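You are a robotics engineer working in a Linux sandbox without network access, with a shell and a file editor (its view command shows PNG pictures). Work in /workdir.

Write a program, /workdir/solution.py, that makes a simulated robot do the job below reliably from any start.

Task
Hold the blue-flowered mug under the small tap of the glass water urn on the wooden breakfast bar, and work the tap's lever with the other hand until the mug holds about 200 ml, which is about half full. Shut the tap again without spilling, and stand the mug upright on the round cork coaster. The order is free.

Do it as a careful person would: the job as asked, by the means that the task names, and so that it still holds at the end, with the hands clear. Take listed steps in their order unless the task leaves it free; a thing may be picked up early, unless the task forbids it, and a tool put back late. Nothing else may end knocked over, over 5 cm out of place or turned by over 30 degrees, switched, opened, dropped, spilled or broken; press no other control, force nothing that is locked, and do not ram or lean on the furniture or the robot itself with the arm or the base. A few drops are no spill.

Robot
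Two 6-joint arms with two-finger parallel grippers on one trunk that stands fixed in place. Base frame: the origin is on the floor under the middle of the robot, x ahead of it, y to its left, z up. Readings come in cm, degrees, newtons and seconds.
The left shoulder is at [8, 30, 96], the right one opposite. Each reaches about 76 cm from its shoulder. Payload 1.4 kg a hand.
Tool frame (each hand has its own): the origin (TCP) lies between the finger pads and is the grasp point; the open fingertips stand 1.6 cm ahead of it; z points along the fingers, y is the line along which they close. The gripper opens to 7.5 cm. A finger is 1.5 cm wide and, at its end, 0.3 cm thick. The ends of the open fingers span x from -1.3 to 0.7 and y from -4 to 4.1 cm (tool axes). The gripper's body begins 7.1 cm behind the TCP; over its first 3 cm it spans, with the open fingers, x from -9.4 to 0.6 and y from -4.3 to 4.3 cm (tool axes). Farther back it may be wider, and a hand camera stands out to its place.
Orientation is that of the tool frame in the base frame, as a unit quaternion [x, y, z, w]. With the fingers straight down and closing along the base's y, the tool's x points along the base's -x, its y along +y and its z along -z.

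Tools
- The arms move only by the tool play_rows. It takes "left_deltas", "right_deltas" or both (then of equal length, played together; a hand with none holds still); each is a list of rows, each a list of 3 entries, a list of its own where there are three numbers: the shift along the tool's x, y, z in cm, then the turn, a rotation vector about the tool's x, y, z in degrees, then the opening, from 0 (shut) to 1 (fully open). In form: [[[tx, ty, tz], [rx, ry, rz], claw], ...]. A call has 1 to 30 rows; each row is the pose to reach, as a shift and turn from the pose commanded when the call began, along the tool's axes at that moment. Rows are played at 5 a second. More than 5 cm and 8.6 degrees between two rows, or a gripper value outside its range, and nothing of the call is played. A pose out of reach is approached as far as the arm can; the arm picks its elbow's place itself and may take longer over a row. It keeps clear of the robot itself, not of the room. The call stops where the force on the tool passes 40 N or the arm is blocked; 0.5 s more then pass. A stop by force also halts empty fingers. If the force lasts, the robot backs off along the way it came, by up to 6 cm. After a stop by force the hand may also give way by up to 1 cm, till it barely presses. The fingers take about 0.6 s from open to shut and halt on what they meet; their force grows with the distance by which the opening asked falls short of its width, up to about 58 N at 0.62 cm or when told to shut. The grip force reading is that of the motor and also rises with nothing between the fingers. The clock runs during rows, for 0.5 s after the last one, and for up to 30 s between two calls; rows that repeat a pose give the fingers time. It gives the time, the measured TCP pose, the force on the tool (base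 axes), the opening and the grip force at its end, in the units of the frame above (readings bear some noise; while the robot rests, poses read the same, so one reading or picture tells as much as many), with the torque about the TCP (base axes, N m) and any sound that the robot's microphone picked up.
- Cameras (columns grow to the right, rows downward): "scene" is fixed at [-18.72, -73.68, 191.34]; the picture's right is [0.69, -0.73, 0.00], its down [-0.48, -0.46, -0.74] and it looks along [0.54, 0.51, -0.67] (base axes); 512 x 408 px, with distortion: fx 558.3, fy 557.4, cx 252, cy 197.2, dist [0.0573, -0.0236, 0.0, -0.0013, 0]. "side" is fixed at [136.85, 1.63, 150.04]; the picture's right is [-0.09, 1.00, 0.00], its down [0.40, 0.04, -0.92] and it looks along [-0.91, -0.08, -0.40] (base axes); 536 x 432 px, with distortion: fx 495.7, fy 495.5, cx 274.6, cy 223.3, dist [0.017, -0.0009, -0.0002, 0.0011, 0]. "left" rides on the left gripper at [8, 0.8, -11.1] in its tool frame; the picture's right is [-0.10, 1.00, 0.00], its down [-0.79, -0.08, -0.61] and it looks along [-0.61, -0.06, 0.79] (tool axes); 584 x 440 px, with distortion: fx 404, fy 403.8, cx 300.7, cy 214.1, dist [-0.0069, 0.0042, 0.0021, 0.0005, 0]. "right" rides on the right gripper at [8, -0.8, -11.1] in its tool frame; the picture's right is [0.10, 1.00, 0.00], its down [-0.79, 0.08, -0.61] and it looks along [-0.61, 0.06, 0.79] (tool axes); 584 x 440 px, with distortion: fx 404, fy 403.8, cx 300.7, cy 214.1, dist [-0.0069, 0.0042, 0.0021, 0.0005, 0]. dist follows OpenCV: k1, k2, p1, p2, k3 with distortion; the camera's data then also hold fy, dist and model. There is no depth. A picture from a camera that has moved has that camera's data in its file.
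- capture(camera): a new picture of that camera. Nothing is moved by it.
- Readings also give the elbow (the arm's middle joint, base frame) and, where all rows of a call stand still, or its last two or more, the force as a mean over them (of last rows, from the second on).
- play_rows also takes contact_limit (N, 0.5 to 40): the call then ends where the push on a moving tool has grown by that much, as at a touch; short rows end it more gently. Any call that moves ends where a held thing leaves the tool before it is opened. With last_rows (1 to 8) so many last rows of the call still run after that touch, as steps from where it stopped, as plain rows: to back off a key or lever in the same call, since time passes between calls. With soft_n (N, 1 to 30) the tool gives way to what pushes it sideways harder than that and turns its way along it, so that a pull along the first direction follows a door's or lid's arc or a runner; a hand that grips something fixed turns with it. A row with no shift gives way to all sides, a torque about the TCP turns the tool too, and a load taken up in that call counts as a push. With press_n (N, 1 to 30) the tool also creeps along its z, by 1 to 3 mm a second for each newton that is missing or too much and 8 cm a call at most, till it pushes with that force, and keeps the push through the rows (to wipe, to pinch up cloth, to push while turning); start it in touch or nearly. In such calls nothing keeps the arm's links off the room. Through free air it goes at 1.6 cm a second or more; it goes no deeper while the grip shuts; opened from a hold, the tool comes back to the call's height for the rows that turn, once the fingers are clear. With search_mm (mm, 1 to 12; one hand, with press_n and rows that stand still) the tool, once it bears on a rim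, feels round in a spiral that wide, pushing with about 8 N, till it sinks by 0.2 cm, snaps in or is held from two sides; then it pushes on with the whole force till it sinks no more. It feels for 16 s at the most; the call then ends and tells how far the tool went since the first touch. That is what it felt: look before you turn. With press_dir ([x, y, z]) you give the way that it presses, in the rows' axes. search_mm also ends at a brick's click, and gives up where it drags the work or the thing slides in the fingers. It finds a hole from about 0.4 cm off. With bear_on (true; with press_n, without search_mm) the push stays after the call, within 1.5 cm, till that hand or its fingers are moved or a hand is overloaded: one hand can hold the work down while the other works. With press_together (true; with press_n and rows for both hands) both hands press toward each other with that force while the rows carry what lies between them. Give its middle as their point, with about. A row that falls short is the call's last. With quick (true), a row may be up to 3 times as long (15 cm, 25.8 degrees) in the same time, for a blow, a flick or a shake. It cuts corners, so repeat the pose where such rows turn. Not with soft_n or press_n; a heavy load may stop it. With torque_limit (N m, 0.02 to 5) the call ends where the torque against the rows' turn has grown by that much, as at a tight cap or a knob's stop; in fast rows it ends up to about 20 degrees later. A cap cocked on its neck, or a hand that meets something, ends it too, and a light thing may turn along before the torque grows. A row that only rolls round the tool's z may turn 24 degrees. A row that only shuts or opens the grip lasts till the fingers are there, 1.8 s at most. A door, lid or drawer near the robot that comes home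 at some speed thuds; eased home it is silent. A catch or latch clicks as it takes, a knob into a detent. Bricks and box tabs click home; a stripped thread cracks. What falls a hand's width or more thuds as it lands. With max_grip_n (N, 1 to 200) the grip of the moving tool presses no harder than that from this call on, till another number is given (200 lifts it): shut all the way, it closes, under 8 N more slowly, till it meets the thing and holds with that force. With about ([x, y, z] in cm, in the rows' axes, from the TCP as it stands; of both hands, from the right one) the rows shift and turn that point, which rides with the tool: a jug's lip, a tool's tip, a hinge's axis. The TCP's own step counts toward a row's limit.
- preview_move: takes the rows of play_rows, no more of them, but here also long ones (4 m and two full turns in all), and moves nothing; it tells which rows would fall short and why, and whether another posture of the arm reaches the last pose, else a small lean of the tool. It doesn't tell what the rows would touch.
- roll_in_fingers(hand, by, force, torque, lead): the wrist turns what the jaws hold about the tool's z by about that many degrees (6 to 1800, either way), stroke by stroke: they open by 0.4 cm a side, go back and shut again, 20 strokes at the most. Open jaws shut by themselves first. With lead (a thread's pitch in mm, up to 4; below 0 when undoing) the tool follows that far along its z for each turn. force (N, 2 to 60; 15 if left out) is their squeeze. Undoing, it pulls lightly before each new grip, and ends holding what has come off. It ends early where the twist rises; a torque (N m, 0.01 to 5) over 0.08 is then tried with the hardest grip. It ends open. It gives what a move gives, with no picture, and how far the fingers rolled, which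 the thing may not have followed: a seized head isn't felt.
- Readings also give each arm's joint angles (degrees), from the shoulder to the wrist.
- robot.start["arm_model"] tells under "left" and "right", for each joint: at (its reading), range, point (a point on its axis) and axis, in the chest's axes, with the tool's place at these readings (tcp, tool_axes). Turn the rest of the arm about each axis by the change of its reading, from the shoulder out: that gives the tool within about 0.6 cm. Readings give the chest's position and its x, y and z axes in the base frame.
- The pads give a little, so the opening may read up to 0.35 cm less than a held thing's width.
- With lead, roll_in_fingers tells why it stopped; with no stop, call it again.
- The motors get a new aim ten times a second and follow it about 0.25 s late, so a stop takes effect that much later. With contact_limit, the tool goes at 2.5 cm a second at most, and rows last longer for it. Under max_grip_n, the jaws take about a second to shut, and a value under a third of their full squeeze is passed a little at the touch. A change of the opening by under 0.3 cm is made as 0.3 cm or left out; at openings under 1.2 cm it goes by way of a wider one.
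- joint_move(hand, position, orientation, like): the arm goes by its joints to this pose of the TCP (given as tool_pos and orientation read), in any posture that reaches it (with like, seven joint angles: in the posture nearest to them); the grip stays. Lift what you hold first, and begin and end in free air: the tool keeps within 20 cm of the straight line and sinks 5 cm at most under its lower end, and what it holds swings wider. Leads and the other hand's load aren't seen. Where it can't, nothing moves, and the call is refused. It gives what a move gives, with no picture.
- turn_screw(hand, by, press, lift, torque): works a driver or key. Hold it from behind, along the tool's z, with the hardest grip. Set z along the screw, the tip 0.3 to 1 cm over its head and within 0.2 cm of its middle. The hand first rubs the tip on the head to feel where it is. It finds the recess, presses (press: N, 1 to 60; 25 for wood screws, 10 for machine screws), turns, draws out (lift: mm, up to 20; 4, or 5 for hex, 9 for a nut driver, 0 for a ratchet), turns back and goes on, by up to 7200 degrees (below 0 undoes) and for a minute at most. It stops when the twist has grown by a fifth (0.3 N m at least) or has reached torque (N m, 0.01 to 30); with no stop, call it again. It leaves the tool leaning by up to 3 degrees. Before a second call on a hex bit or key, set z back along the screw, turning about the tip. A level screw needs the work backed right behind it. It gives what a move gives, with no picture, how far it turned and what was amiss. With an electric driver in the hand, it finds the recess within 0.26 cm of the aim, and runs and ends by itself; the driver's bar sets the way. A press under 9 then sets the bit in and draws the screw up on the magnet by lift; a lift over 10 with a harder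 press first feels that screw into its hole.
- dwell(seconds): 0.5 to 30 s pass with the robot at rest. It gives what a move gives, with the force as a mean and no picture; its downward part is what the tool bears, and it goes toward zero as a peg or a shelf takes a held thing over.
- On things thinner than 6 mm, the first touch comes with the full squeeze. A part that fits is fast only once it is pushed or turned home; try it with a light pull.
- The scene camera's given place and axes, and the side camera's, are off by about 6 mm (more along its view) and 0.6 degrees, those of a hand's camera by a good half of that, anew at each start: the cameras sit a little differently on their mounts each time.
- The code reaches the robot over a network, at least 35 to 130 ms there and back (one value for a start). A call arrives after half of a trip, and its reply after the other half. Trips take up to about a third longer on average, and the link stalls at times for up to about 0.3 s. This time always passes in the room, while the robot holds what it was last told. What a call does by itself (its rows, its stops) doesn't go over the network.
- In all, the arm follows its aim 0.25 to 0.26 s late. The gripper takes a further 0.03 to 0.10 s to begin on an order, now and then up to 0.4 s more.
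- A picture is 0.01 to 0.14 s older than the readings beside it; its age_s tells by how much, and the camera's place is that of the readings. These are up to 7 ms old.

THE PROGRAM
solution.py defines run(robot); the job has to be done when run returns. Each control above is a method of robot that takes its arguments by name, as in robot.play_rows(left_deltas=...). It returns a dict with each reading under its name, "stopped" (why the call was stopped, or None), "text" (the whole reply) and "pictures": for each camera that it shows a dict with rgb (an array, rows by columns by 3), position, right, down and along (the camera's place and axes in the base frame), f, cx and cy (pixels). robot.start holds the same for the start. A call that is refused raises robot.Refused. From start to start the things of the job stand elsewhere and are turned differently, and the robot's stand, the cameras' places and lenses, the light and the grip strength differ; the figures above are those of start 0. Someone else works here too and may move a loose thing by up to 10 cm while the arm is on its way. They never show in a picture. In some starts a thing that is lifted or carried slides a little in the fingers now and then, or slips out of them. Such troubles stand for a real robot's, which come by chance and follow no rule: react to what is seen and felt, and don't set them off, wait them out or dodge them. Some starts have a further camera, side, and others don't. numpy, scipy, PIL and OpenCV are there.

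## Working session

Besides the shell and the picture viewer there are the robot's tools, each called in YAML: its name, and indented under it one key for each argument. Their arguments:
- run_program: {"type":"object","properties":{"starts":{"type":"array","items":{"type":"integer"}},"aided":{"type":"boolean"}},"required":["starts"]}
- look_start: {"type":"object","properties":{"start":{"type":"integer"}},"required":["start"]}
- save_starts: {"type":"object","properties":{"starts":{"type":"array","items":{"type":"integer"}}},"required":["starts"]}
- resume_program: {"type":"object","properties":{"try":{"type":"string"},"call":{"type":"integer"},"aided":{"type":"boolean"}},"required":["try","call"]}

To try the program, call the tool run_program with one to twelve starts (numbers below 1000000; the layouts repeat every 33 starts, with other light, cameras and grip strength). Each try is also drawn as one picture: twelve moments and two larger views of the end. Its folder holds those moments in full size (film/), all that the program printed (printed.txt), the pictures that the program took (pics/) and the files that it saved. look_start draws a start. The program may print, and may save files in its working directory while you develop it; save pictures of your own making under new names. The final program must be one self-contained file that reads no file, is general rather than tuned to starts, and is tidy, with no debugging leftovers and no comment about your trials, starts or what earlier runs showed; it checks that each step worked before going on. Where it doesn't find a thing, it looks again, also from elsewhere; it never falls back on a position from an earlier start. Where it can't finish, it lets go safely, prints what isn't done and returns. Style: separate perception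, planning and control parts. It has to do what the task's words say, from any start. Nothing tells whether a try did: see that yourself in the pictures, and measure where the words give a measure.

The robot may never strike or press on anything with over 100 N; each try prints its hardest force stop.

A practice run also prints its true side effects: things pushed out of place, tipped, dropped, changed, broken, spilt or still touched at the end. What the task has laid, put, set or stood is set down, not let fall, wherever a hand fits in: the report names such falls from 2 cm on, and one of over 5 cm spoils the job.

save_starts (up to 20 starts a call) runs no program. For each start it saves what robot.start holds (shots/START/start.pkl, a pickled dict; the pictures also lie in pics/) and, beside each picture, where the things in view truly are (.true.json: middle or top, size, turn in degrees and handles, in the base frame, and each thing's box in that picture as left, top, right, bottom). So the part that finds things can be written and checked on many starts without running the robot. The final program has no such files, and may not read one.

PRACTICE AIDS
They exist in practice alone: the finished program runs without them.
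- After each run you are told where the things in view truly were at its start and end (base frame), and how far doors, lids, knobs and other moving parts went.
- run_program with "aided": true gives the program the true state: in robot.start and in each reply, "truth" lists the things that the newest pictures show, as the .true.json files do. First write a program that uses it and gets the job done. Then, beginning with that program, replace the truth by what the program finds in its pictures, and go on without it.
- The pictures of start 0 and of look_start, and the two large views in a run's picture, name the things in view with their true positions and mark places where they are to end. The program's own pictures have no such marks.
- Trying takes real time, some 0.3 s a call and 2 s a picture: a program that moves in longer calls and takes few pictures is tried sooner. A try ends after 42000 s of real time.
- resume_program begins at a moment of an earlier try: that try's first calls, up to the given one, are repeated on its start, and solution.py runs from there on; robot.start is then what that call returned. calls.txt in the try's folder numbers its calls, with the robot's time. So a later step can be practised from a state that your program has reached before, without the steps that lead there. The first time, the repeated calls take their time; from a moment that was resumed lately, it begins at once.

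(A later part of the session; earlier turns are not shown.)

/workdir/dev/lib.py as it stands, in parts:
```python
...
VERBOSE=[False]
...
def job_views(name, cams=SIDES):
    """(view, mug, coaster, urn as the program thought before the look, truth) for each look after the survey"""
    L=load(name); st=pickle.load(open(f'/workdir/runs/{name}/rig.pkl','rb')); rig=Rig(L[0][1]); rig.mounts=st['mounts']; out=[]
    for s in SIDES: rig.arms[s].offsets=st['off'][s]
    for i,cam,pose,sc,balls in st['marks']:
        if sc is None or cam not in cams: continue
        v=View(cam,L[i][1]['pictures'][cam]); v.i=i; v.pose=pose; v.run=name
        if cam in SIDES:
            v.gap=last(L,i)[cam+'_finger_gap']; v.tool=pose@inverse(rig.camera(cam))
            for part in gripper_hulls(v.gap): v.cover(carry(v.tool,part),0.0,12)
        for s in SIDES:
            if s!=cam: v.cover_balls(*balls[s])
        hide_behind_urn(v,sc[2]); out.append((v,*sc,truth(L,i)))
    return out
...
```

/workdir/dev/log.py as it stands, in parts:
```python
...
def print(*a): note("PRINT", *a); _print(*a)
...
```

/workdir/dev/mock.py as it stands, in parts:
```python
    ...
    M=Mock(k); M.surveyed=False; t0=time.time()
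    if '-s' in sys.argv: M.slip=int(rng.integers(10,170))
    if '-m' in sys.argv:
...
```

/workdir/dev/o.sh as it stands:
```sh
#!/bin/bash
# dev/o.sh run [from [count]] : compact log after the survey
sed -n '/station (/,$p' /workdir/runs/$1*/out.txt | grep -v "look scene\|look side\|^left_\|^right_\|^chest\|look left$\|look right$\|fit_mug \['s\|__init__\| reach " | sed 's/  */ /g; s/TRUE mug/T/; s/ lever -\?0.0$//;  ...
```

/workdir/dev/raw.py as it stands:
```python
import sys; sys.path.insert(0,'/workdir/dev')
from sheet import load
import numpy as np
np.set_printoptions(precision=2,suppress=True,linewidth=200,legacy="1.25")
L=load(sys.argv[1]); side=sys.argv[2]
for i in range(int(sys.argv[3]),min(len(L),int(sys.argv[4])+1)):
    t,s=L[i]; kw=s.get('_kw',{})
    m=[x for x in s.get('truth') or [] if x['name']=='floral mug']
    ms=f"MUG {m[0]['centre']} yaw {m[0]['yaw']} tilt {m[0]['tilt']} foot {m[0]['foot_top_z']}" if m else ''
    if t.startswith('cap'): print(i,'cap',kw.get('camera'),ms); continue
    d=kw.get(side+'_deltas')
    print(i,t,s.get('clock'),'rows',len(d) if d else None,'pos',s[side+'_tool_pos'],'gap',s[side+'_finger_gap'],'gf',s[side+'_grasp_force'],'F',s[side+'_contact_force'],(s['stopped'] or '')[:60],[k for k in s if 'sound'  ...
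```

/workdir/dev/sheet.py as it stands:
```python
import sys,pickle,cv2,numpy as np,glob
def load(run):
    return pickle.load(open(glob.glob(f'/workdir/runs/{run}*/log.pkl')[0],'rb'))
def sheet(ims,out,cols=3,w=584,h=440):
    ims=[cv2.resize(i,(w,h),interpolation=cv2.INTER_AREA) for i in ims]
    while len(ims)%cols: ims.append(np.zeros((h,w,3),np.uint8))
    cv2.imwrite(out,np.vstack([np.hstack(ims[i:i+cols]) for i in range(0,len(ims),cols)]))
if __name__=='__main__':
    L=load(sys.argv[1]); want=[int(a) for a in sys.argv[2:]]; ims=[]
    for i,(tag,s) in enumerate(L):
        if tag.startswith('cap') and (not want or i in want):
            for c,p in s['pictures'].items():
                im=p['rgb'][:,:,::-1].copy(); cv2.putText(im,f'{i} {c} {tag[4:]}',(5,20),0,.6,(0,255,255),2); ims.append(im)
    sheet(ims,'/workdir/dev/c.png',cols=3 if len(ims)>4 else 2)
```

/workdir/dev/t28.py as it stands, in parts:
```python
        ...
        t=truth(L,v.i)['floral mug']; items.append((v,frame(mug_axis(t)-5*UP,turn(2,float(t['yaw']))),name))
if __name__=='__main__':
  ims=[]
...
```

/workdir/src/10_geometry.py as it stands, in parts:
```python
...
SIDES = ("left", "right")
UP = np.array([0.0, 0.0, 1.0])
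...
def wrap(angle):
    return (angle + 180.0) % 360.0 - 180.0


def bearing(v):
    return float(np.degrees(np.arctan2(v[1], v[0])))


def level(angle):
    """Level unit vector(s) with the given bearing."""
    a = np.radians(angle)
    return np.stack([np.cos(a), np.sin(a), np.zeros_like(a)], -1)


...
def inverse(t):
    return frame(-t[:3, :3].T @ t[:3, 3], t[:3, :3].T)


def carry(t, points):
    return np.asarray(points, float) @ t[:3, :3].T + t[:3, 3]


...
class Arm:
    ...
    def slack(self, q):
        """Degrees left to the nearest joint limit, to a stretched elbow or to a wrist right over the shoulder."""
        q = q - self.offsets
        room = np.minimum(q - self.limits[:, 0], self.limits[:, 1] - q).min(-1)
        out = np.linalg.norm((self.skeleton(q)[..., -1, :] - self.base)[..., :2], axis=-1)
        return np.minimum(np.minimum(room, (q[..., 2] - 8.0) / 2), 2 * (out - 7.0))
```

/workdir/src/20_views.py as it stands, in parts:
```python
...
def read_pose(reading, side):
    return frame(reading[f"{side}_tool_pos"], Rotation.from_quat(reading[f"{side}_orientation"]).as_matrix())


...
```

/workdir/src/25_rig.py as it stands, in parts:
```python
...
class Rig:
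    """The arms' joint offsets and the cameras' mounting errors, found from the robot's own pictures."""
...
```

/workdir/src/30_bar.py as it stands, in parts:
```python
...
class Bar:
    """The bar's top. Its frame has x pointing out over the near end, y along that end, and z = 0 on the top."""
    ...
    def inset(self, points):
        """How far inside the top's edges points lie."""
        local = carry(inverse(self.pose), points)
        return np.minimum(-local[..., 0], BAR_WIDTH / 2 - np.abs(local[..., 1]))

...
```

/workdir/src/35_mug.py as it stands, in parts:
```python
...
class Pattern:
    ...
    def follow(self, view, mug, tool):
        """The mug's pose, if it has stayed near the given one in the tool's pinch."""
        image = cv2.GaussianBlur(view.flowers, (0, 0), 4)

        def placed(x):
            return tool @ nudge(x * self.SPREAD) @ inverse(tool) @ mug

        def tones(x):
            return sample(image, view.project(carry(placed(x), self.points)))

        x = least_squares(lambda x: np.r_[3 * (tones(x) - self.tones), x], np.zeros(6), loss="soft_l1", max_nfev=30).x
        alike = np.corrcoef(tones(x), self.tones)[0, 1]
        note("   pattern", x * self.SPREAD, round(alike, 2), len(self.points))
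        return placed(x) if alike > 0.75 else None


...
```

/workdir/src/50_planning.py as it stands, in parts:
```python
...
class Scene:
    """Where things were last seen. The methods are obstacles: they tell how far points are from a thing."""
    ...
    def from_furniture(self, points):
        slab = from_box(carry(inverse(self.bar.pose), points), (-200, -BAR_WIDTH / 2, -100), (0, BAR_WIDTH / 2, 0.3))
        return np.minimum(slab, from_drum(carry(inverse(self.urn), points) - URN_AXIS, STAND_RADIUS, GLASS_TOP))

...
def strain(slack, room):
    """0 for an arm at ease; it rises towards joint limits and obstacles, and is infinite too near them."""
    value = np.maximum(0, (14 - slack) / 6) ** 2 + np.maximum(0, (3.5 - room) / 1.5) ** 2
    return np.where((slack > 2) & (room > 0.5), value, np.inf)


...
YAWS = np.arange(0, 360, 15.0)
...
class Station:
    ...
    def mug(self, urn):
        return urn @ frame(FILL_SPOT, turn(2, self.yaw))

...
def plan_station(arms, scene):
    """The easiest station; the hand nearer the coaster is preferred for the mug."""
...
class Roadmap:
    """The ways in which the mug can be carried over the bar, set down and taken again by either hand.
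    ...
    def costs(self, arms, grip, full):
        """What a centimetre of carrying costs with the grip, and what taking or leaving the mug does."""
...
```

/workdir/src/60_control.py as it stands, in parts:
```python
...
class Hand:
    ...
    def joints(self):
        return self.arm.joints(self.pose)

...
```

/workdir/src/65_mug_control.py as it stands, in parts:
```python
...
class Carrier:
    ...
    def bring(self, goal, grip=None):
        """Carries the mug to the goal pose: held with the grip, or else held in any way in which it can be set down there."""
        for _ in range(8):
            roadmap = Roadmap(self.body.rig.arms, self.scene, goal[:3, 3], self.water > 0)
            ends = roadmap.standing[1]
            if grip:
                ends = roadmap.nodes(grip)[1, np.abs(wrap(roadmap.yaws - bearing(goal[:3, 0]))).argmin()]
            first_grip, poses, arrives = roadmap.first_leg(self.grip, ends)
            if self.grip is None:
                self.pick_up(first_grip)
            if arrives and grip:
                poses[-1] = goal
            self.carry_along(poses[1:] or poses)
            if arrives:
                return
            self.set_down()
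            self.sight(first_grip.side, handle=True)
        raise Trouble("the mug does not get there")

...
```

```bash
cd /workdir; python3 dev/raw.py 025_start21 right 33 41 | cut -c1-200; python3 dev/raw.py 025_start21 right 99 105| cut -c1-200;  python3 dev/raw.py 025_start21 left 202 212| cut -c1-200; dev/o.sh 025_start21 | sed -n '/#1[2-9][0-9] /,$p' | grep "check_hold\|pour\|inspect\|legs\|pick_up\|set_down\|swing\|water\|station\|coaster\|look.*tilt [1-9]" | cut -c1-150
```

```text
33 play_rows 50.6 rows 2 pos [52.65, -25.46, 104.53] gap 1.07 gf 57.2 F [0.4, -2.0, 3.8]  [] MUG [56.9, -28.7, 100.1] yaw -22.0 tilt 1 foot [95.0, 105.1]
34 cap right MUG [56.9, -28.7, 100.1] yaw -22.0 tilt 1 foot [95.0, 105.1]
35 play_rows 52.7 rows 7 pos [52.67, -25.45, 105.66] gap 1.04 gf 56.6 F [-2.9, 1.6, -4.2]  [] MUG [56.8, -28.7, 100.9] yaw -22.0 tilt 2 foot [95.6, 106.2]
36 play_rows 53.6 rows 2 pos [52.93, -25.23, 108.17] gap 0.21 gf 57.0 F [0.9, 0.8, -1.7]  [] MUG [57.5, -27.4, 100.2] yaw -15.0 tilt 11 foot [94.0, 106.3]
37 play_rows 54.6 rows 2 pos [52.95, -25.18, 107.95] gap 0.18 gf 57.0 F [-3.9, 0.5, -0.5]  [] MUG [57.5, -27.4, 100.2] yaw -15.0 tilt 11 foot [94.0, 106.3]
38 play_rows 55.6 rows 2 pos [52.67, -25.02, 107.23] gap 0.2 gf 56.9 F [-0.4, -0.2, 5.2]  [] MUG [57.7, -27.4, 100.1] yaw -15.0 tilt 6 foot [94.4, 105.9]
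39 play_rows 56.5 rows 2 pos [52.75, -25.08, 107.2] gap 0.2 gf 57.4 F [-5.1, 1.4, 3.1]  [] MUG [57.7, -27.4, 100.1] yaw -15.0 tilt 6 foot [94.4, 105.9]
40 cap right MUG [57.7, -27.4, 100.1] yaw -15.0 tilt 6 foot [94.4, 105.9]
41 play_rows 58.6 rows 7 pos [53.09, -24.66, 106.84] gap 0.2 gf 57.4 F [-1.5, -1.8, 9.5]  [] MUG [58.4, -27.4, 100.2] yaw -15.0 tilt 4 foot [94.7, 105.6]
99 cap right MUG [53.7, -22.8, 100.0] yaw -119.0 tilt 0 foot [95.0, 105.1]
100 play_rows 158.8 rows 7 pos [51.48, -27.48, 104.53] gap 0.75 gf 57.0 F [-1.5, 1.9, -3.9]  [] MUG [53.9, -23.1, 101.9] yaw -119.0 tilt 1 foot [96.8, 107.0]
101 play_rows 159.8 rows 2 pos [51.26, -26.56, 104.04] gap 0.75 gf 56.7 F [7.2, -4.9, 0.5]  [] MUG [53.7, -22.4, 101.5] yaw -118.0 tilt 1 foot [96.3, 106.6]
102 cap right MUG [53.6, -22.4, 101.5] yaw -118.0 tilt 1 foot [96.3, 106.6]
103 play_rows 163.2 rows 14 pos [57.7, -19.81, 105.85] gap 0.77 gf 57.3 F [-6.5, -0.3, -4.5]  [] MUG [59.5, -17.0, 100.5] yaw -118.0 tilt 7 foot [94.8, 106.3]
104 cap right MUG [59.5, -17.0, 100.5] yaw -118.0 tilt 7 foot [94.8, 106.3]
105 play_rows 165.3 rows 7 pos [58.1, -19.5, 105.44] gap 0.77 gf 56.8 F [4.3, -2.1, 4.7]  [] MUG [60.1, -16.5, 100.3] yaw -117.0 tilt 4 foot [94.8, 105.8]
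202 play_rows 338.9 rows 2 pos [58.85, -0.92, 102.31] gap 4.37 gf 0.1 F [6.2, -5.2, 1.7]  [] MUG [63.6, -1.2, 100.0] yaw 176.0 tilt 0 foot [95.0, 105.0]
203 play_rows 340.1 rows 2 pos [58.84, -0.93, 102.3] gap 0.78 gf 57.1 F [3.2, -2.6, 1.1]  [] MUG [63.6, -1.2, 100.0] yaw 176.0 tilt 0 foot [95.0, 105.0]
204 cap left MUG [63.6, -1.2, 100.0] yaw 176.0 tilt 0 foot [95.0, 105.0]
205 play_rows 342.4 rows 7 pos [59.65, -1.16, 105.14] gap 0.78 gf 56.7 F [4.1, -2.6, -2.0]  [] MUG [63.9, -1.4, 101.2] yaw 177.0 tilt 17 foot [94.6, 107.9]
206 play_rows 343.3 rows 2 pos [59.61, -1.25, 105.07] gap 0.78 gf 56.7 F [5.3, -3.8, 1.1]  [] MUG [63.9, -1.4, 101.2] yaw 177.0 tilt 17 foot [94.6, 107.9]
207 play_rows 344.3 rows 2 pos [59.5, -1.23, 105.05] gap 0.78 gf 57.2 F [3.5, -2.3, -1.9]  [] MUG [63.8, -1.3, 101.2] yaw 177.0 tilt 17 foot [94.5, 107.9]
208 play_rows 345.3 rows 2 pos [59.53, -1.09, 105.02] gap 0.78 gf 56.4 F [-1.0, 0.1, -3.3]  [] MUG [63.8, -1.4, 101.2] yaw 177.0 tilt 17 foot [94.6, 107.9]
209 play_rows 346.2 rows 2 pos [59.35, -1.1, 105.13] gap 0.78 gf 57.1 F [4.9, -2.9, 1.8]  [] MUG [63.5, -1.3, 101.3] yaw 177.0 tilt 18 foot [94.6, 108.0]
210 cap left MUG [63.5, -1.3, 101.3] yaw 177.0 tilt 18 foot [94.6, 108.0]
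211 play_rows 348.5 rows 8 pos [59.26, -0.9, 104.94] gap 0.78 gf 57.1 F [8.6, -7.1, 4.8]  [] MUG [63.5, -1.3, 101.2] yaw 177.0 tilt 17 foot [94.5, 107.9]
212 play_rows 350.3 rows 6 pos [59.08, -0.95, 104.52] gap 0.78 gf 57.1 F [1.2, -2.4, 4.8]  [] MUG [63.3, -1.3, 101.1] yaw 177.0 tilt 16 foot [94.5, 107.7]
 #133 [207.3] look right T [60.81 -14.97 96.6 ] yaw -114.0 tilt 1
 #133 [207.3] check_hold [59.56 -15.97 96.31] yaw -117 tilt 0.6 in hand [0.23 -0.15 -0.18] [0.06 -0.14 -0.27]
 #135 [211.2] look right T [67.79 -8.12 97. ] yaw -123.0 tilt 1
 #135 [211.2] check_hold [66.27 -8.77 96.74] yaw -125 tilt 0.7 in hand [0.19 -0.18 -0.13] [0.15 0.2 -0.1 ]
#136 [212.2] inspect
 #137 [212.2] check_hold [66.23 -8.84 96.54] yaw -125 tilt 0.2 in hand [0.2 -0.19 -0.12] [0.16 0.21 -0.07]
 water [] lowest [2.55]
 #139 [217.8] inspect (0.0, None) expected 0 dose 0 urn [68.26 -10.66 94.86] yaw 135 tilt 0.0
#139 [217.8] pour 100.0
 #145 [227.6] check_hold [66.29 -8.8 96.58] yaw -125 tilt 0.3 in hand [0.19 -0.16 -0.12] [0.21 0.21 -0.29]
 #146 [229.1] swing 0.0 -> 20.0 got 20.4 T [-0.05, 0.16, -0.16] F [2.6, 1.1, 1.5]
 #151 [248.8] swing 20.7 -> -1.1 got 0.3 T [0.15, 0.34, 0.18] F [-5.7, 2.0, 1.0]
#153 [251.9] inspect
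 #154 [251.9] check_hold [66.24 -8.76 96.51] yaw -125 tilt 0.3 in hand [0.18 -0.12 -0.14] [0.46 0.19 -0.44]
 water [(2.4, 0.04), (3.95, 0.15)] lowest [2.4]
 #162 [262.9] inspect (0.0, 109.3679044762663) expected 100 dose 323 urn [67.86 -10.47 95.19] yaw 135 tilt 0.0
#162 [262.9] pour 90.6320955237337
 #168 [272.7] check_hold [65.72 -9.41 96.62] yaw -125 tilt 0.3 in hand [0.21 -0.13 -0.17] [0.43 -0.09 -0.42]
 #169 [274.2] swing 0.0 -> 20.0 got 20.0 T [0.0, 0.17, -0.22] F [-6.2, 6.0, 0.2]
 #174 [290.5] swing 20.4 -> -1.5 got -0.6 T [-0.26, -0.25, 0.25] F [-16.4, 8.6, 0.6]
#176 [294.3] inspect
 #177 [294.3] look right T [67.59 -8.62 97. ] yaw -123.0 tilt 1
 #177 [294.3] check_hold [66.02 -9.63 96.59] yaw -126 tilt 1.0 in hand [0.27 -0.08 -0.26] [0.57 -0.76 -0.74]
 #179 [299.8] look left T [67.59 -8.62 96.9 ] yaw -123.0 tilt 1
 water [(2.15, 0.07), (6.35, 0.18)] lowest [2.15]
 #179 [299.8] inspect (0.0, 203.28808129018526) expected 200 dose 591 urn [67.76 -10.39 95.32] yaw 136 tilt 0.0
#180 [305.6] stand_on_coaster
 legs 164 [('r', 65, 0, 180, [64.0, -1.0], 174), ('l', 55, 0, 180, [71.0, 9.0], 159)]
 #182 [309.7] look right T [66.99 -6.95 96.8 ] yaw -161.0 tilt 1
 #182 [309.7] check_hold [64.83 -7.29 96.3 ] yaw -163 tilt 0.4 in hand [0.29 -0.07 -0.27] [0.62 -0.87 -0.72]
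 #184 [312.8] look right T [65.9 -1.1 97. ] yaw 177.0 tilt 2
 #184 [312.8] check_hold [63.64 -0.95 96.51] yaw 175 tilt 1.3 in hand [0.44 -0.08 -0.41] [0.68 -2.14 -0.59]
#186 [314.8] set_down
 legs 93 [('l', 55, 0, 180, [71.0, 9.0], 161)]
#193 [322.5] pick_up 'left', pitch=55, flank=0, heading=180.0)
 #210 [346.2] look left T [65.5 -1.4 96.3] yaw 177.0 tilt 18
PRINT Could not stand it on the coaster this time, as the mug has slipped.
#210 [346.2] set_down
#223 [376.4] stand_on_coaster
 legs 94 [('l', 55, 0, 180, [71.0, 9.0], 157)]
#223 [376.4] pick_up 'left', pitch=55, flank=0, heading=180.0)
 #234 [389.5] look left T [64.18 -1.41 96. ] yaw 171.0 tilt 2
 #234 [389.5] check_hold [62.55 -0.95 95.87] yaw 172 tilt 2.9 in hand [0.24 0.07 -0.4 ] [-0.18 -2.12 0.03]
 #236 [392.6] check_hold [67.01 2.83 96.92] yaw 169 tilt 1.0 in hand [0.32 0.13 -0.45] [0.03 -2.72 -0.33]
 #238 [395.7] look left T [72.34 8.72 97.7 ] yaw 157.0 tilt 1
 #238 [395.7] check_hold [70.78 9.16 97.35] yaw 157 tilt 0.8 in hand [0.38 0.2 -0.51] [0.36 -3.15 -0.55]
 #241 [402.2] look right T [72.54 8.72 97.8 ] yaw 157.0 tilt 1
 fit_coaster ['right'] [-0.72 0.07 -0.02] 0.99 42
 #241 [402.2] coaster_in [70.19 9.06 95.85] mug [71.06 9.13 97.51] TRUE [71.8, 9.3, 95.3]
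 #243 [407.8] look left T [72.54 8.72 97.8 ] yaw 157.0 tilt 1
 #243 [407.8] check_hold [71.04 9.16 97.55] yaw 157 tilt 0.5 in hand [0.4 0.19 -0.53] [0.35 -3.26 -0.48]
#246 [411.0] set_down
 fit_coaster ['left'] [0.49 0.12 0.07] 0.98 40
 #252 [422.5] coaster_in [70.68 9.19 95.93] mug [70.19 9.06 95.86] TRUE [71.8, 9.3, 95.3]
#252 [422.5] set_down
PRINT The mug stands on the coaster with about 203 ml of water.
```

```bash
cd /workdir; dev/o.sh 025_start22 | sed -n '/#15[0-9] /,$p' | grep "check_hold\|pour\|inspect\|legs\|pick_up\|set_down\|swing\|water\|station\|coaster\|look.*tilt [1-9]\|fingers" | cut -c1-150; grep -h "grasp_force" /dev/null; python3 - <<'EOF'
import sys; sys.path.insert(0,'/workdir/dev')
from sheet import load
for r in ('025_start15','025_start20','025_start21','025_start22','014_start67','014_start69'):
    L=load(r); print(r,[max(s.get(x+'_grasp_force',0) for _,s in L) for x in ('left','right')])
EOF
```

```text
#152 [251.7] pick_up 'left', pitch=65, flank=0, heading=180.0)
 #162 [264.3] fingers left 0.0 gap 0.77 F [2.0, -1.4, -0.6] off [-0.13 0.03 -0.01]
 #165 [266.3] look left T [55.45 -3.15 96.5 ] yaw 158.0 tilt 1
 #165 [266.3] check_hold [53.96 -3.14 95.93] yaw 158 tilt 1.2 in hand [-0.04 0.16 0.03] [0.42 -0.37 -0.02]
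 #167 [269.8] look left T [53.66 4. 96.7 ] yaw 122.0 tilt 1
 #167 [269.8] check_hold [52.71 4.54 96.11] yaw 123 tilt 0.7 in hand [-0.02 0.04 0.04] [0.1 -0.27 0.51]
 #169 [272.9] look left T [53.3 5.5 96.4] yaw 93.0 tilt 1
 #169 [272.9] check_hold [52.79 6.19 96. ] yaw 95 tilt 0.7 in hand [-0. -0.06 0.02] [-0.04 -0.26 1.23]
#170 [274.0] inspect
 #171 [274.0] look left T [53.2 5.5 96.4] yaw 93.0 tilt 1
 #171 [274.0] check_hold [52.66 6.19 95.93] yaw 95 tilt 0.6 in hand [0.01 -0.05 -0.01] [-0.07 -0.48 1.16]
 #173 [278.5] look right T [53.2 5.6 96.4] yaw 93.0 tilt 1
 water [] lowest [1.75]
 #173 [278.5] inspect (0.0, None) expected 0 dose 0 urn [55.21 6.33 95.13] yaw -180 tilt 0.0
#173 [278.5] pour 100.0
 #175 [285.3] look right T [53.2 5.6 96.4] yaw 93.0 tilt 1
 #178 [289.3] fingers right 0.0 gap 0.78 F [-4.5, -5.4, 0.1] off [0.12 -0.09 0.08]
 #179 [289.3] look left T [53.2 5.6 96.4] yaw 93.0 tilt 1 lever 0.1
 #179 [289.3] check_hold [52.73 6.29 95.89] yaw 95 tilt 1.2 in hand [0.07 -0.08 -0.06] [-0.07 -1.01 1.3 ]
 #180 [291.4] swing 0.0 -> 35.0 got 33.8 T [-0.04, 0.21, -0.25] F [5.8, 4.8, 2.6]
 #183 [301.5] swing 33.9 -> -2.7 got -1.6 T [0.28, 0.04, 0.66] F [-1.4, -3.8, -0.5]
 #184 [302.6] fingers right 3.0 gap 2.98 F [-3.0, -6.1, -2.3] off [-0.2 -0.09 0.1 ]
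#185 [304.4] inspect
 #186 [304.4] look left T [53.3 5.9 95.7] yaw 93.0 tilt 10
 #186 [304.4] check_hold [52.7 7.27 95.08] yaw 95 tilt 8.8 in hand [1.02 -0.07 -0.95] [-0.03 -8.63 1.36]
 #189 [311.1] look right T [53.2 6.7 96.3] yaw 93.0 tilt 3
 #192 [313.4] look right T [53.7 6. 96.6] yaw 93.0 tilt 2
 water [(3.65, 0.13)] lowest [1.75]
 #192 [313.4] inspect (0.0, 98.63494600626964) expected 98 dose 315 urn [55.24 6.43 95.03] yaw 179 tilt 0.0
#192 [313.4] pour 101.36505399373036
 #194 [319.2] look right T [53.7 6. 96.6] yaw 93.0 tilt 3
 #197 [323.2] fingers right 0.0 gap 0.75 F [-3.9, -4.1, -0.4] off [0.1 -0.07 0.15]
 #198 [323.2] look left T [53.7 6. 96.6] yaw 93.0 tilt 3 lever 0.1
 #198 [323.2] check_hold [53.17 6.79 96. ] yaw 95 tilt 1.4 in hand [1.17 -0.06 -1.08] [0.05 -9.68 1.33]
 #199 [325.2] swing 0.0 -> 35.0 got 34.2 T [0.04, 0.06, -0.22] F [4.5, 3.9, 2.3]
 #202 [335.3] swing 34.3 -> -2.3 got -1.4 T [0.21, -0.21, 0.61] F [-4.4, -10.1, -0.4]
 #203 [336.5] fingers right 3.0 gap 2.98 F [-1.8, -5.4, -1.7] off [-0.16 0.02 0.19]
#204 [338.2] inspect
 #205 [338.2] look left T [54.04 6.3 95.9 ] yaw 94.0 tilt 7
 #205 [338.2] check_hold [53.35 7.26 95.24] yaw 96 tilt 4.2 in hand [1.58 -0.04 -1.44] [0.26 -12.4 1.42]
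 #209 [346.1] look right T [53.94 6.6 96.9 ] yaw 94.0 tilt 4
 #214 [350.3] look right T [53.64 5.7 96.9 ] yaw 94.0 tilt 4
 water [(6.25, 0.22)] lowest [1.75]
 #214 [350.3] inspect (0.0, 199.08064584086114) expected 198 dose 631 urn [55.48 6.29 95.01] yaw 178 tilt 0.0
#215 [356.2] stand_on_coaster
 legs 80 [('l', 65, 0, 180, [52.0, 24.0], 126)]
 #217 [359.9] look left T [53.85 14.65 97.6 ] yaw 112.0 tilt 5
 #217 [359.9] check_hold [53.09 15.26 97.08] yaw 114 tilt 0.7 in hand [1.61 -0. -1.48] [0.65 -12.66 1.61]
 #219 [363.3] look left T [53.42 23.44 97.4 ] yaw 124.0 tilt 7
PRINT Could not stand it on the coaster this time, as the mug has slipped.
#219 [363.3] set_down
 #222 [368.7] fingers left 4.4 gap 4.38 F [0.6, 0.0, -0.2] off [0.31 0.14 0.96]
#232 [390.9] stand_on_coaster
 fit_coaster ['left'] [-0.5 0.43 0.06] 0.94 36
 #234 [394.9] coaster_in [51.84 24.01 96.07] mug [51.92 24.9 96. ] TRUE [53.3, 23.8, 95.3]
#234 [394.9] set_down
PRINT The mug stands on the coaster with about 199 ml of water.
025_start15 [45.2, 59.4]
025_start20 [50.5, 50.4]
025_start21 [57.6, 57.5]
025_start22 [50.6, 50.4]
014_start67 [50.9, 50.6]
014_start69 [50.7, 50.5]
```

```bash
cd /workdir/dev; cat > t40.py <<'EOF'
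exec(open('/workdir/dev/lib.py').read())
L=load('025_start22'); rig=Rig(L[0][1]); arm=rig.arms['left']
print(arm.links, arm.limits)
for i in range(46,63):
    t,s=L[i]
    if 'left_joint angles' in s and t!='cap:':
        print(i, s['left_tool_pos'], s['left_joint angles'], arm.joints(read_pose(s,'left')), len(s['_kw'].get('left_deltas') or []), s['_kw'].get('left_deltas',[[0]])[-1][0] and np.array(s['_kw']['left_deltas'][-1][0]))
print(L[58][1]['text'][:900])
EOF
python3 t40.py; grep " reach \|legs" ../runs/025_start22/out.txt | head -8
```

```text
[26.4  25.22  7.4 ] [[-148.    148.  ]
 [ -88.    118.  ]
 [ -11.77  161.23]
 [ -74.23  101.77]
 [ -88.     88.  ]
 [-118.    118.  ]]
46 [58.27, -9.29, 103.82] [42.5, 47.2, 0.0, 48.6, 19.7, 115.9, 13.3] [-42.52  47.21  34.66  33.58  25.93 -13.29] 7 [-0.44  0.41  6.65]
47 [58.1, -9.61, 103.82] [42.9, 47.7, 0.0, 47.4, 20.7, 116.3, 13.4] [-42.88  47.9   33.17  34.75  26.21 -13.47] 2 [ 0.4  -0.6  -0.24]
49 [60.75, -10.48, 101.79] [41.7, 62.9, 0.0, 22.3, 31.9, 115.3, 13.1] [-41.72  63.08   8.2   45.84  25.35 -13.09] 6 [-0.37  0.17  3.23]
50 [60.93, -10.43, 104.44] [41.5, 61.6, 0.0, 20.9, 31.4, 114.8, 12.7] [-41.49  61.72   6.99  45.22  24.77 -12.6 ] 2 [-2.1   0.15 -1.02]
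51 [61.0, -10.31, 103.52] [41.4, 59.8, 0.0, 26.4, 28.3, 115.1, 13.1] [-41.43  60.21  11.71  42.62  25.13 -13.08] 2 [-0.66  0.2  -0.23]
52 [60.62, -10.36, 101.85] [41.7, 60.8, 0.0, 26.4, 29.8, 115.3, 12.9] [-41.7   60.47  13.35  43.09  25.22 -12.93] 2 [ 3.15 -0.24  0.98]
53 [61.05, -10.41, 103.18] [41.5, 62.1, 0.0, 22.3, 30.7, 115.3, 12.9] [-41.48  62.34   7.92  44.82  25.15 -12.9 ] 2 [-1.19  0.15 -0.13]
54 [61.1, -10.43, 103.22] [41.5, 61.6, 0.0, 23.3, 29.9, 115.3, 12.9] [-41.51  62.17   8.37  44.28  25.37 -12.97] 2 [0. 0. 0.]
56 [60.72, -10.1, 101.65] [41.5, 67.2, 0.0, 13.0, 38.2, 115.2, 12.9] [-41.47  66.84  -4.23  51.57  25.2  -12.99] 7 [-3.42  0.   -1.39]
57 [60.94, -10.52, 103.31] [41.6, 65.1, 0.0, 15.7, 34.6, 115.4, 13.0] [-41.68  66.02  -3.1   49.33  25.47 -12.99] 2 [ 2.82 -0.25  1.  ]
58 [60.94, -10.52, 103.32] [41.6, 65.1, 0.0, 15.7, 34.6, 115.4, 13.0] [-41.68  66.01  -3.42  49.34  25.47 -12.99] 2 [ 1.46 -0.11  0.45]
59 [60.81, -10.33, 103.24] [41.6, 58.9, 0.0, 28.5, 27.4, 115.4, 13.0] [-41.63  59.08  14.44  41.26  25.49 -12.99] 3 [-0.61  0.09 -0.42]
60 [60.81, -10.34, 103.23] [41.6, 58.9, 0.0, 28.6, 27.3, 115.4, 13.0] [-41.61  58.93  14.76  41.05  25.38 -13.03] 6 [0.19 0.01 0.08]
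61 [60.82, -10.33, 103.23] [41.6, 58.9, 0.0, 28.6, 27.2, 115.4, 13.0] [-41.6   58.94  14.75  41.05  25.37 -13.02] 2 [0. 0. 0.]
62 [51.96, -8.26, 105.4] [46.8, 31.4, 0.0, 71.6, 12.5, 119.9, 15.3] [-46.8   31.48  57.61  26.49  30.   -15.31] 10 [ 1.47 -0.16 -9.42]
clock: 95.4
left_tool_pos: [60.94, -10.52, 103.32]
left_orientation: [0.09, 0.828, -0.074, 0.549]
left_contact_force: [-1.0, 1.1, 0.1]
left_ft_torque: [-0.07, -0.06, 0.04]
left_finger_gap: 0.77
left_grasp_force: 49.8
left_joint angles: [41.6, 65.1, 0.0, 15.7, 34.6, 115.4, 13.0]
left_elbow: [25.41, 12.79, 107.11]
left hand out of reach, approached as far as the arm can: row 1 (row 1: the arm is stretched; short by 1.5 cm and 2.0 degrees)
right_tool_pos: [31.97, -41.77, 110.52]
right_orientation: [0.005, 0.919, -0.027, 0.394]
right_contact_force: [1.0, -0.3, 0.3]
right_ft_torque: [0.01, -0.03, -0.02]
right_finger_gap: 0.0
right_grasp_force: 36.2
right_joint angles: [-32.5, -22.2, 0.0, 102.3, 57.1, 69.9, -24.0]
right_elbow: [-0.69, -25.7, 120.39]
left joints allow a turn about the tool's z of: [0.0, -10.0]
chest position: [-0.0, 0.01, 95.98]
chest axes: [[1.0, 0.0, 0.0], [0.0, 1.0, 0.0], [0
   legs 96 [('l', 65, 0, 180, [53.0, 6.0], 93)]
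  #30 [49.8] reach left err [ 0.12  0.21 -0.24] 0.3 trim [0. 0. 0. 0. 0. 0.]
   legs 161 [('l', 65, 0, 180, [53.0, 6.0], 91)]
  #47 [84.7] reach left err [ 0.06 -0.17  0.31] 0.2 trim [-0.28  0.16  0.    0.36  0.25 -0.23]
  #53 [90.4] reach left err [ 0.22 -0.02  0.51] 0.7 trim [-0.15 -0.89  1.   -0.88  0.2  -0.13]
   legs 172 [('r', 55, 0, 180, [56.0, -4.0], 168), ('l', 65, 0, 180, [53.0, 6.0], 93)]
  #77 [134.1] reach right err [ 0.05 -0.1  -0.03] 0.1 trim [0. 0. 0. 0. 0. 0.]
  #79 [136.2] reach right err [ 0.01  0.06 -0.05] 0.2 trim [0. 0. 0. 0. 0. 0.]
```

```bash
cd /workdir/dev; cat > t41.py <<'EOF'
exec(open('/workdir/dev/lib.py').read())
def state(name,call):
    L=load(name); st=pickle.load(open(f'/workdir/runs/{name}/rig.pkl','rb')); rig=Rig(L[0][1]); rig.mounts=st['mounts']
    for s in SIDES: rig.arms[s].offsets=st['off'][s]
    sc=[m for m in st['marks'] if m[0]>=call and m[3] is not None][0][3]
    return rig,Scene(Bar(st['bar']),sc[2],sc[1],sc[0])
if __name__=='__main__':
    VERBOSE[0]=True
    rig,sc=state('025_start15',52); print(sc.urn[:3,3],bearing(sc.urn[:3,0]),sc.mug[:3,3],sc.bar.inset(sc.mug[:3,3]),sc.bar.inset(sc.urn[:3,3]))
    S=plan_station(rig.arms,sc); goal=S.mug(sc.urn)
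    R=Roadmap(rig.arms,sc,goal[:3,3],False)
    print(wrap(R.yaws))
    c=R.costs(rig.arms,replace(S.grip),False)[:,12]; print('goal carrying',c[0,1]); print('start carrying',c[0,0]); print('start changing',c[1,0])
    for g in R.grips:
        c=R.costs(rig.arms,g,False); k=np.isfinite(c[1,:,0,0]); 
        if k.any(): print(g,YAWS[k],c[1,k,0,0])
    far=dijkstra(R.graph,directed=False,indices=R.standing[0,0]); 
    for j,g in enumerate(R.grips): print(g,np.isfinite(far[R.held[j]]).sum(), np.isfinite(far[R.held[j]][:,1]).sum())
EOF
python3 t41.py
```

```text
[64.95  2.41 94.78] 179.6175318343726 [ 54.43 -18.18  95.2 ] 4.9227069590049055 15.446645057521025
   station (np.float64(2.3877445765604595), Station(grip=Grip(side='left', pitch=65, flank=0, heading=180.0), yaw=np.float64(-70.0), pitch=80, angle=35))
[ 178. -167. -152. -137. -122. -107.  -92.  -77.  -62.  -47.  -32.  -17.   -2.   13.   28.   43.   58.   73.   88.  103.  118.  133.  148.  163.]
goal carrying [1.   1.    inf  inf  inf  inf  inf  inf  inf  inf  inf  inf  inf  inf  inf  inf  inf  inf  inf  inf 1.01 1.   1.   1.  ]
start carrying [20.   20.   20.   20.   20.   20.   20.   20.   20.   20.   20.   20.   20.   20.   20.   20.   20.   20.   20.    1.23  1.    1.    1.    1.  ]
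start changing [ inf  inf  inf  inf  inf  inf  inf  inf  inf  inf  inf  inf  inf  inf  inf  inf  inf  inf  inf 75.7 55.  55.  55.  55. ]
Grip(side='right', pitch=45, flank=0, heading=180.0) [180.] [55.]
Grip(side='right', pitch=55, flank=0, heading=180.0) [180.] [40.]
Grip(side='right', pitch=65, flank=0, heading=180.0) [180.] [55.]
Grip(side='left', pitch=74, flank=1, heading=0.0) [135. 150. 165. 180.] [141.33 134.5  134.55 167.99]
Grip(side='right', pitch=50, flank=1, heading=0.0) [165. 180. 195.] [62.5 62.5 62.5]
Grip(side='right', pitch=50, flank=-1, heading=0.0) [165. 180. 195. 210. 225.] [62.5 62.5 62.5 62.5 62.5]
Grip(side='right', pitch=62, flank=1, heading=0.0) [150. 165. 180. 195.] [98.5 98.5 98.5 98.5]
Grip(side='right', pitch=62, flank=-1, heading=0.0) [165. 180. 195. 210. 225. 240.] [98.5 98.5 98.5 98.5 98.5 98.5]
Grip(side='right', pitch=74, flank=1, heading=0.0) [150. 165. 180. 195.] [134.5 134.5 134.5 134.5]
Grip(side='right', pitch=74, flank=-1, heading=0.0) [165. 180. 195. 210. 225. 240.] [134.5  134.5  134.5  134.5  136.32 142.78]
Grip(side='left', pitch=45, flank=0, heading=180.0) 239 4
Grip(side='left', pitch=55, flank=0, heading=180.0) 305 6
Grip(side='left', pitch=65, flank=0, heading=180.0) 377 6
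Grip(side='right', pitch=45, flank=0, heading=180.0) 391 3
Grip(side='right', pitch=55, flank=0, heading=180.0) 504 5
Grip(side='right', pitch=65, flank=0, heading=180.0) 600 7
Grip(side='left', pitch=50, flank=1, heading=0.0) 2533 0
Grip(side='left', pitch=50, flank=-1, heading=0.0) 2652 0
Grip(side='left', pitch=62, flank=1, heading=0.0) 4182 0
Grip(side='left', pitch=62, flank=-1, heading=0.0) 4250 0
Grip(side='left', pitch=74, flank=1, heading=0.0) 5270 34
Grip(side='left', pitch=74, flank=-1, heading=0.0) 5508 34
Grip(side='right', pitch=50, flank=1, heading=0.0) 5049 0
Grip(side='right', pitch=50, flank=-1, heading=0.0) 4930 0
Grip(side='right', pitch=62, flank=1, heading=0.0) 7157 0
Grip(side='right', pitch=62, flank=-1, heading=0.0) 7106 0
Grip(side='right', pitch=74, flank=1, heading=0.0) 9391 34
Grip(side='right', pitch=74, flank=-1, heading=0.0) 9154 17
```

```bash
cd /workdir; python3 - <<'EOF'
def sub(f,a,b):
    s=open(f).read(); assert a in s,(f,a); open(f,'w').write(s.replace(a,b))
sub('src/10_geometry.py','''        """Degrees left to the nearest joint limit, to a stretched elbow or to a wrist right over the shoulder."""''','''        """Degrees left to the nearest joint limit; a stretched elbow and a wrist right over the shoulder count as limits."""''')
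sub('src/10_geometry.py','''        return np.minimum(np.minimum(room, (q[..., 2] - 8.0) / 2), 2 * (out - 7.0))''','''        spare = np.sign(q[..., 2]) * self.links[:2].sum() * (1 - np.cos(np.radians(q[..., 2]) / 2))
        return np.min([room, 4 * spare, 2 * (out - 7.0)], 0)''')
sub('src/50_planning.py','''    value = np.maximum(0, (14 - slack) / 6) ** 2 + np.maximum(0, (3.5 - room) / 1.5) ** 2
''','''    value = sum(np.maximum(0, lack) ** 2 for lack in ((14 - slack) / 6, (7 - slack) / 1.5, (3.5 - room) / 1.5))
''')
sub('src/65_mug_control.py','''np.abs(wrap(roadmap.yaws - bearing(goal[:3, 0]))).argmin()]''','''np.abs(wrap(roadmap.yaws - bearing(goal[:3, 0]))) < 15]''')
sub('src/35_mug.py','alike > 0.75','alike > 0.5')
EOF
cd dev; python3 - <<'EOF'
exec(open('/workdir/dev/lib.py').read())
exec(open('/workdir/dev/t41.py').read().split("if __name__")[0])
S=pickle.load(open('scenes.pkl','rb'))
for k in (15,20,21,22):
    rig,sc=state(f'025_start{k}',0); S[k]=(f'025_start{k}',sc.bar.pose,sc.urn,sc.coaster,sc.mug); print(k,os.path.exists(f'/workdir/shots/{k}/start.pkl'))
pickle.dump(S,open('scenes.pkl','wb'))
EOF
sed -i "s/    if '-s' in sys.argv: M.slip=int(rng.integers(10,170))/    rng=np.random.default_rng([k,int(os.environ.get('SEED',0))])\n    if '-s' in sys.argv: M.slip=int(rng.integers(10,170))/" mock.py
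cat > mocks.sh <<'EOF'
#!/bin/bash
# mocks.sh flags... : run all layouts in two halves, show only the odd ones
cd /workdir/dev; K=$(python3 -c "import pickle;print(*sorted(pickle.load(open('scenes.pkl','rb'))))"); A=$(echo $K | tr ' ' '\n' | awk 'NR%2'); B=$(echo $K | tr ' ' '\n' | awk 'NR%2==0')
OMP_NUM_THREADS=1 python3 mock.py $A "$@" > m1.txt 2>&1 & OMP_NUM_THREADS=1 python3 mock.py $B "$@" > m2.txt 2>&1; wait
cat m1.txt m2.txt | grep -v "^The mug stands\|held thing left\|not where it was" | uniq | awk '/^[0-9]+ [0-9]+s/ { if (odd || /\(/) print; else { s=$1":"; for(i=11;i<=NF && $i !~ /{/;i++) s=s $i; all=all " " s }; odd=0; next } { print; odd=1 } END { print all }' | cut -c1-600
EOF
chmod +x mocks.sh; ./mocks.sh; SEED=1 ./mocks.sh -s;  SEED=2 ./mocks.sh -m
```

```text
15 True
20 True
21 True
22 True
30 182s calls 66 pics 46 water 200 off 0.0 rH lH {'furn': 3.3, 'arms': 2.9, 'slack': 10.9, 'tap': 3.0, 'mug': (-0.1, 1), 'inset': 3.3, 'mug-urn': 1.0} 4
 0:rRlH 2:rHlH 4:rHlH 6:rHlH 8:rRrHlH 10:rRlRrHlH 12:rRrRlH 14:rHlH 16:rRrRlH 18:rRlHrHlH 20:rHlH 22:lH 27:rRrHlH 1:rRlH 3:rHlH 5:rRlH 7:rHlH 9:rRrHlH 11:rRrHlH 13:lH 15:rRrHlH 17:rRlH 19:rRrHlH 21:rRlHrHlH 23:rRrHlH 29:rRrHlH 31:rRrHlH
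18 285s calls 106 pics 81 water 201 off 0.0 rR lH rH rH lH {'furn': (0.9, 44), 'arms': 1.7, 'slack': 10.9, 'tap': 3.0, 'mug': 1.4, 'inset': 3.8, 'mug-urn': 1.0} 5
30 246s calls 92 pics 61 water 200 off 0.0 rH lH lH {'furn': 1.7, 'arms': 2.9, 'slack': 10.9, 'tap': 2.9, 'mug': (-0.1, 1), 'inset': 3.3, 'mug-urn': 1.0} 5
19 275s calls 104 pics 78 water 200 off 0.0 rR rH lR rH lH {'furn': (0.3, 39), 'arms': 1.7, 'slack': 10.0, 'tap': (0.5, 49), 'mug': 1.4, 'inset': 6.3, 'mug-urn': 1.0} 7
 0:rRlHlH 2:rHlHlH 4:rHlHlH 6:rHrHlH 8:rRrHrHlH 10:rRlRrHrHlH 12:rRrRlHlH 14:rHrHlH 16:rRrRrRlH 20:rHlH 22:lH 27:rRrHlH 1:rRlHlH 3:rHlHlH 5:rRlH 7:rHlHlH 9:rRrHlH 11:rRrHrHlH 13:lH 15:rRrHlHlH 17:rRrRlH 21:rRlHrHlH 23:rRrHlHlH 29:rRrHlHlH 31:rRrHrHlH
4 214s calls 74 pics 56 water 197 off 0.0 rH lH {'furn': 1.5, 'arms': 2.3, 'slack': 7.6, 'tap': 3.5, 'mug': (0.6, 13), 'inset': 5.1, 'mug-urn': 1.0} 5
Could not fill the mug this time, as the hands have no way to bring the mug there.
Not done: fill the mug; stand it on the coaster.
8 253s calls 55 pics 59 water 0 off 51.7  {'furn': 5.0, 'arms': 11.2, 'slack': 9.7, 'tap': 7.1, 'mug': 6.6} 11
22 192s calls 62 pics 46 water 201 off 0.0 lH {'furn': 3.5, 'arms': 3.3, 'slack': 8.8, 'tap': 2.8, 'mug': (0.6, 11), 'inset': 3.9, 'mug-urn': 1.0} 3
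Could not fill the mug this time, as the hands have no way to bring the mug there.
Not done: fill the mug; stand it on the coaster.
27 255s calls 55 pics 59 water 0 off 45.9  {'furn': 4.0, 'arms': 11.2, 'slack': 10.9, 'tap': 3.9, 'mug': 6.4} 8
30 208s calls 73 pics 54 water 201 off 0.0 rH lH {'furn': 3.3, 'arms': 2.9, 'slack': 10.9, 'tap': 3.0, 'mug': (-0.1, 1), 'inset': 9.2, 'mug-urn': 1.0} 5
13 183s calls 59 pics 44 water 197 off 0.0 lH {'furn': 2.6, 'arms': 2.2, 'slack': 9.3, 'tap': 3.6, 'mug': (0.8, 11), 'inset': 6.1, 'mug-urn': 1.0} 4
 0:rRlH 2:rHlH 6:rHlH 10:lRlHrHlH 12:rRrRlH 14:rHlH 16:rRrRlH 18:rRlHrHlH 20:rHlH 1:rRlH 3:rHlH 5:rRlH 7:rHlH 9:rRrHlH 11:rRrHlH 15:rRrHlH 17:rRlH 19:rRrHlH 21:rRlHrHlH 23:rRrHlH 29:rRrHlH 31:rRrHlH
```

```bash
cd /workdir/dev; cat > t42.py <<'EOF'
exec(open('/workdir/dev/lib.py').read())
S=pickle.load(open('scenes.pkl','rb'))
for k in sorted(S):
    name,bp,u,c,m=S[k]; bar=Bar(bp)
    st=pickle.load(open(f'/workdir/shots/{k}/start.pkl','rb')); rig=Rig(st); sc=Scene(bar,u,c,m)
    d=[np.linalg.norm((m[:3,3]-rig.arms[s].base)[:2]) for s in SIDES]
    print(k,'urn',u[:2,3].round(),round(bearing(u[:3,0])),'mug',m[:2,3].round(),round(bearing(m[:3,0])),'dist',np.round(d),'coaster',c[:2].round(), 'in urn frame mug',carry(inverse(u),m[:3,3])[:2].round(),'coaster',carry(inverse(u),c)[:2].round())
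for k in (8,27):
    name,bp,u,c,m=S[k]; rng=np.random.default_rng([k,2]); sc=Scene(Bar(bp),u,c,m)
    while True:
        d=rng.uniform(6,10)*level(rng.uniform(0,360)); p=m[:3,3]+d
        if sc.bar.inset(p)>4 and sc.from_furniture(p+20*UP)>8: print(k,p); break
EOF
python3 t42.py
```

```text
0 urn [ 61. -13.] -180 mug [ 62. -31.] 22 dist [83. 56.] coaster [70. 11.] in urn frame mug [-1. 19.] coaster [-10. -24.]
1 urn [62.  1.] -180 mug [ 51. -21.] 46 dist [68. 46.] coaster [50. 14.] in urn frame mug [12. 22.] coaster [ 12. -13.]
2 urn [56. -9.] -179 mug [ 60. -30.] 134 dist [81. 54.] coaster [60.  8.] in urn frame mug [-5. 21.] coaster [ -4. -18.]
3 urn [65.  1.] -180 mug [ 60. -24.] 158 dist [76. 54.] coaster [64. 20.] in urn frame mug [ 5. 26.] coaster [  1. -19.]
4 urn [59. 12.] 179 mug [ 62. -15.] -142 dist [72. 58.] coaster [49. 24.] in urn frame mug [-3. 27.] coaster [ 11. -12.]
5 urn [52.  1.] 180 mug [ 60. -19.] 94 dist [73. 55.] coaster [56. 22.] in urn frame mug [-9. 20.] coaster [ -4. -21.]
6 urn [ 64. -11.] -180 mug [ 65. -27.] -168 dist [82. 59.] coaster [74. 15.] in urn frame mug [-1. 17.] coaster [-10. -25.]
7 urn [69. -4.] -180 mug [ 66. -23.] 160 dist [80. 61.] coaster [67. 15.] in urn frame mug [ 2. 19.] coaster [  2. -19.]
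8 urn [62. -9.] 136 mug [ 56. -31.] -32 dist [79. 50.] coaster [75. 13.] in urn frame mug [-11.  20.] coaster [  5. -25.]
9 urn [64. -4.] 179 mug [ 58. -21.] -48 dist [73. 53.] coaster [63. 14.] in urn frame mug [ 6. 18.] coaster [  1. -18.]
10 urn [60. 17.] 179 mug [70. -2.] 22 dist [71. 70.] coaster [69. 35.] in urn frame mug [-10.  19.] coaster [ -9. -19.]
11 urn [67. -3.] -179 mug [ 58. -22.] -70 dist [74. 52.] coaster [73. 19.] in urn frame mug [10. 19.] coaster [ -6. -22.]
12 urn [ 56. -19.] -180 mug [ 65. -41.] -28 dist [92. 60.] coaster [63. -2.] in urn frame mug [-8. 21.] coaster [ -7. -18.]
13 urn [64.  2.] 179 mug [ 62. -18.] 148 dist [74. 57.] coaster [55. 11.] in urn frame mug [ 2. 20.] coaster [10. -9.]
14 urn [52.  1.] -179 mug [ 63. -21.] -176 dist [76. 58.] coaster [53. 24.] in urn frame mug [-11.  22.] coaster [ -2. -23.]
15 urn [65.  2.] 180 mug [ 55. -18.] -98 dist [69. 50.] coaster [69. 20.] in urn frame mug [10. 21.] coaster [ -4. -17.]
16 urn [50.  2.] 180 mug [ 50. -15.] -4 dist [63. 46.] coaster [54. 20.] in urn frame mug [-0. 16.] coaster [ -4. -19.]
17 urn [60. -3.] -180 mug [ 50. -23.] 8 dist [69. 45.] coaster [50. 14.] in urn frame mug [10. 20.] coaster [ 10. -17.]
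18 urn [60. -1.] 135 mug [ 51. -27.] -2 dist [73. 46.] coaster [70. 17.] in urn frame mug [-12.  24.] coaster [  5. -21.]
19 urn [55. -9.] 136 mug [ 38. -18.] -40 dist [58. 34.] coaster [69. 12.] in urn frame mug [ 6. 18.] coaster [  5. -25.]
20 urn [54. -5.] -180 mug [ 60. -22.] -150 dist [76. 55.] coaster [52. 15.] in urn frame mug [-7. 18.] coaster [  1. -19.]
21 urn [ 68. -11.] 135 mug [ 54. -28.] -20 dist [76. 48.] coaster [71.  9.] in urn frame mug [-3. 22.] coaster [ 12. -16.]
22 urn [55.  6.] 180 mug [ 61. -15.] 168 dist [70. 57.] coaster [52. 24.] in urn frame mug [-5. 21.] coaster [  3. -17.]
23 urn [53. -9.] 178 mug [ 63. -28.] -78 dist [81. 57.] coaster [53. 12.] in urn frame mug [-11.  19.] coaster [  0. -20.]
27 urn [58. -7.] 137 mug [ 53. -32.] 120 dist [78. 47.] coaster [70.  8.] in urn frame mug [-14.  21.] coaster [  1. -20.]
29 urn [58. -9.] 180 mug [ 61. -28.] -108 dist [80. 55.] coaster [69. 10.] in urn frame mug [-3. 19.] coaster [-11. -19.]
30 urn [58. -7.] 179 mug [ 53. -29.] 180 dist [75. 47.] coaster [59. 13.] in urn frame mug [ 5. 22.] coaster [ -1. -21.]
31 urn [60. -2.] -179 mug [ 69. -30.] -80 dist [87. 63.] coaster [50. 13.] in urn frame mug [-9. 29.] coaster [ 10. -15.]
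8 [ 62.05 -37.07  95.18]
27 [ 61.03 -37.06  94.91]
```

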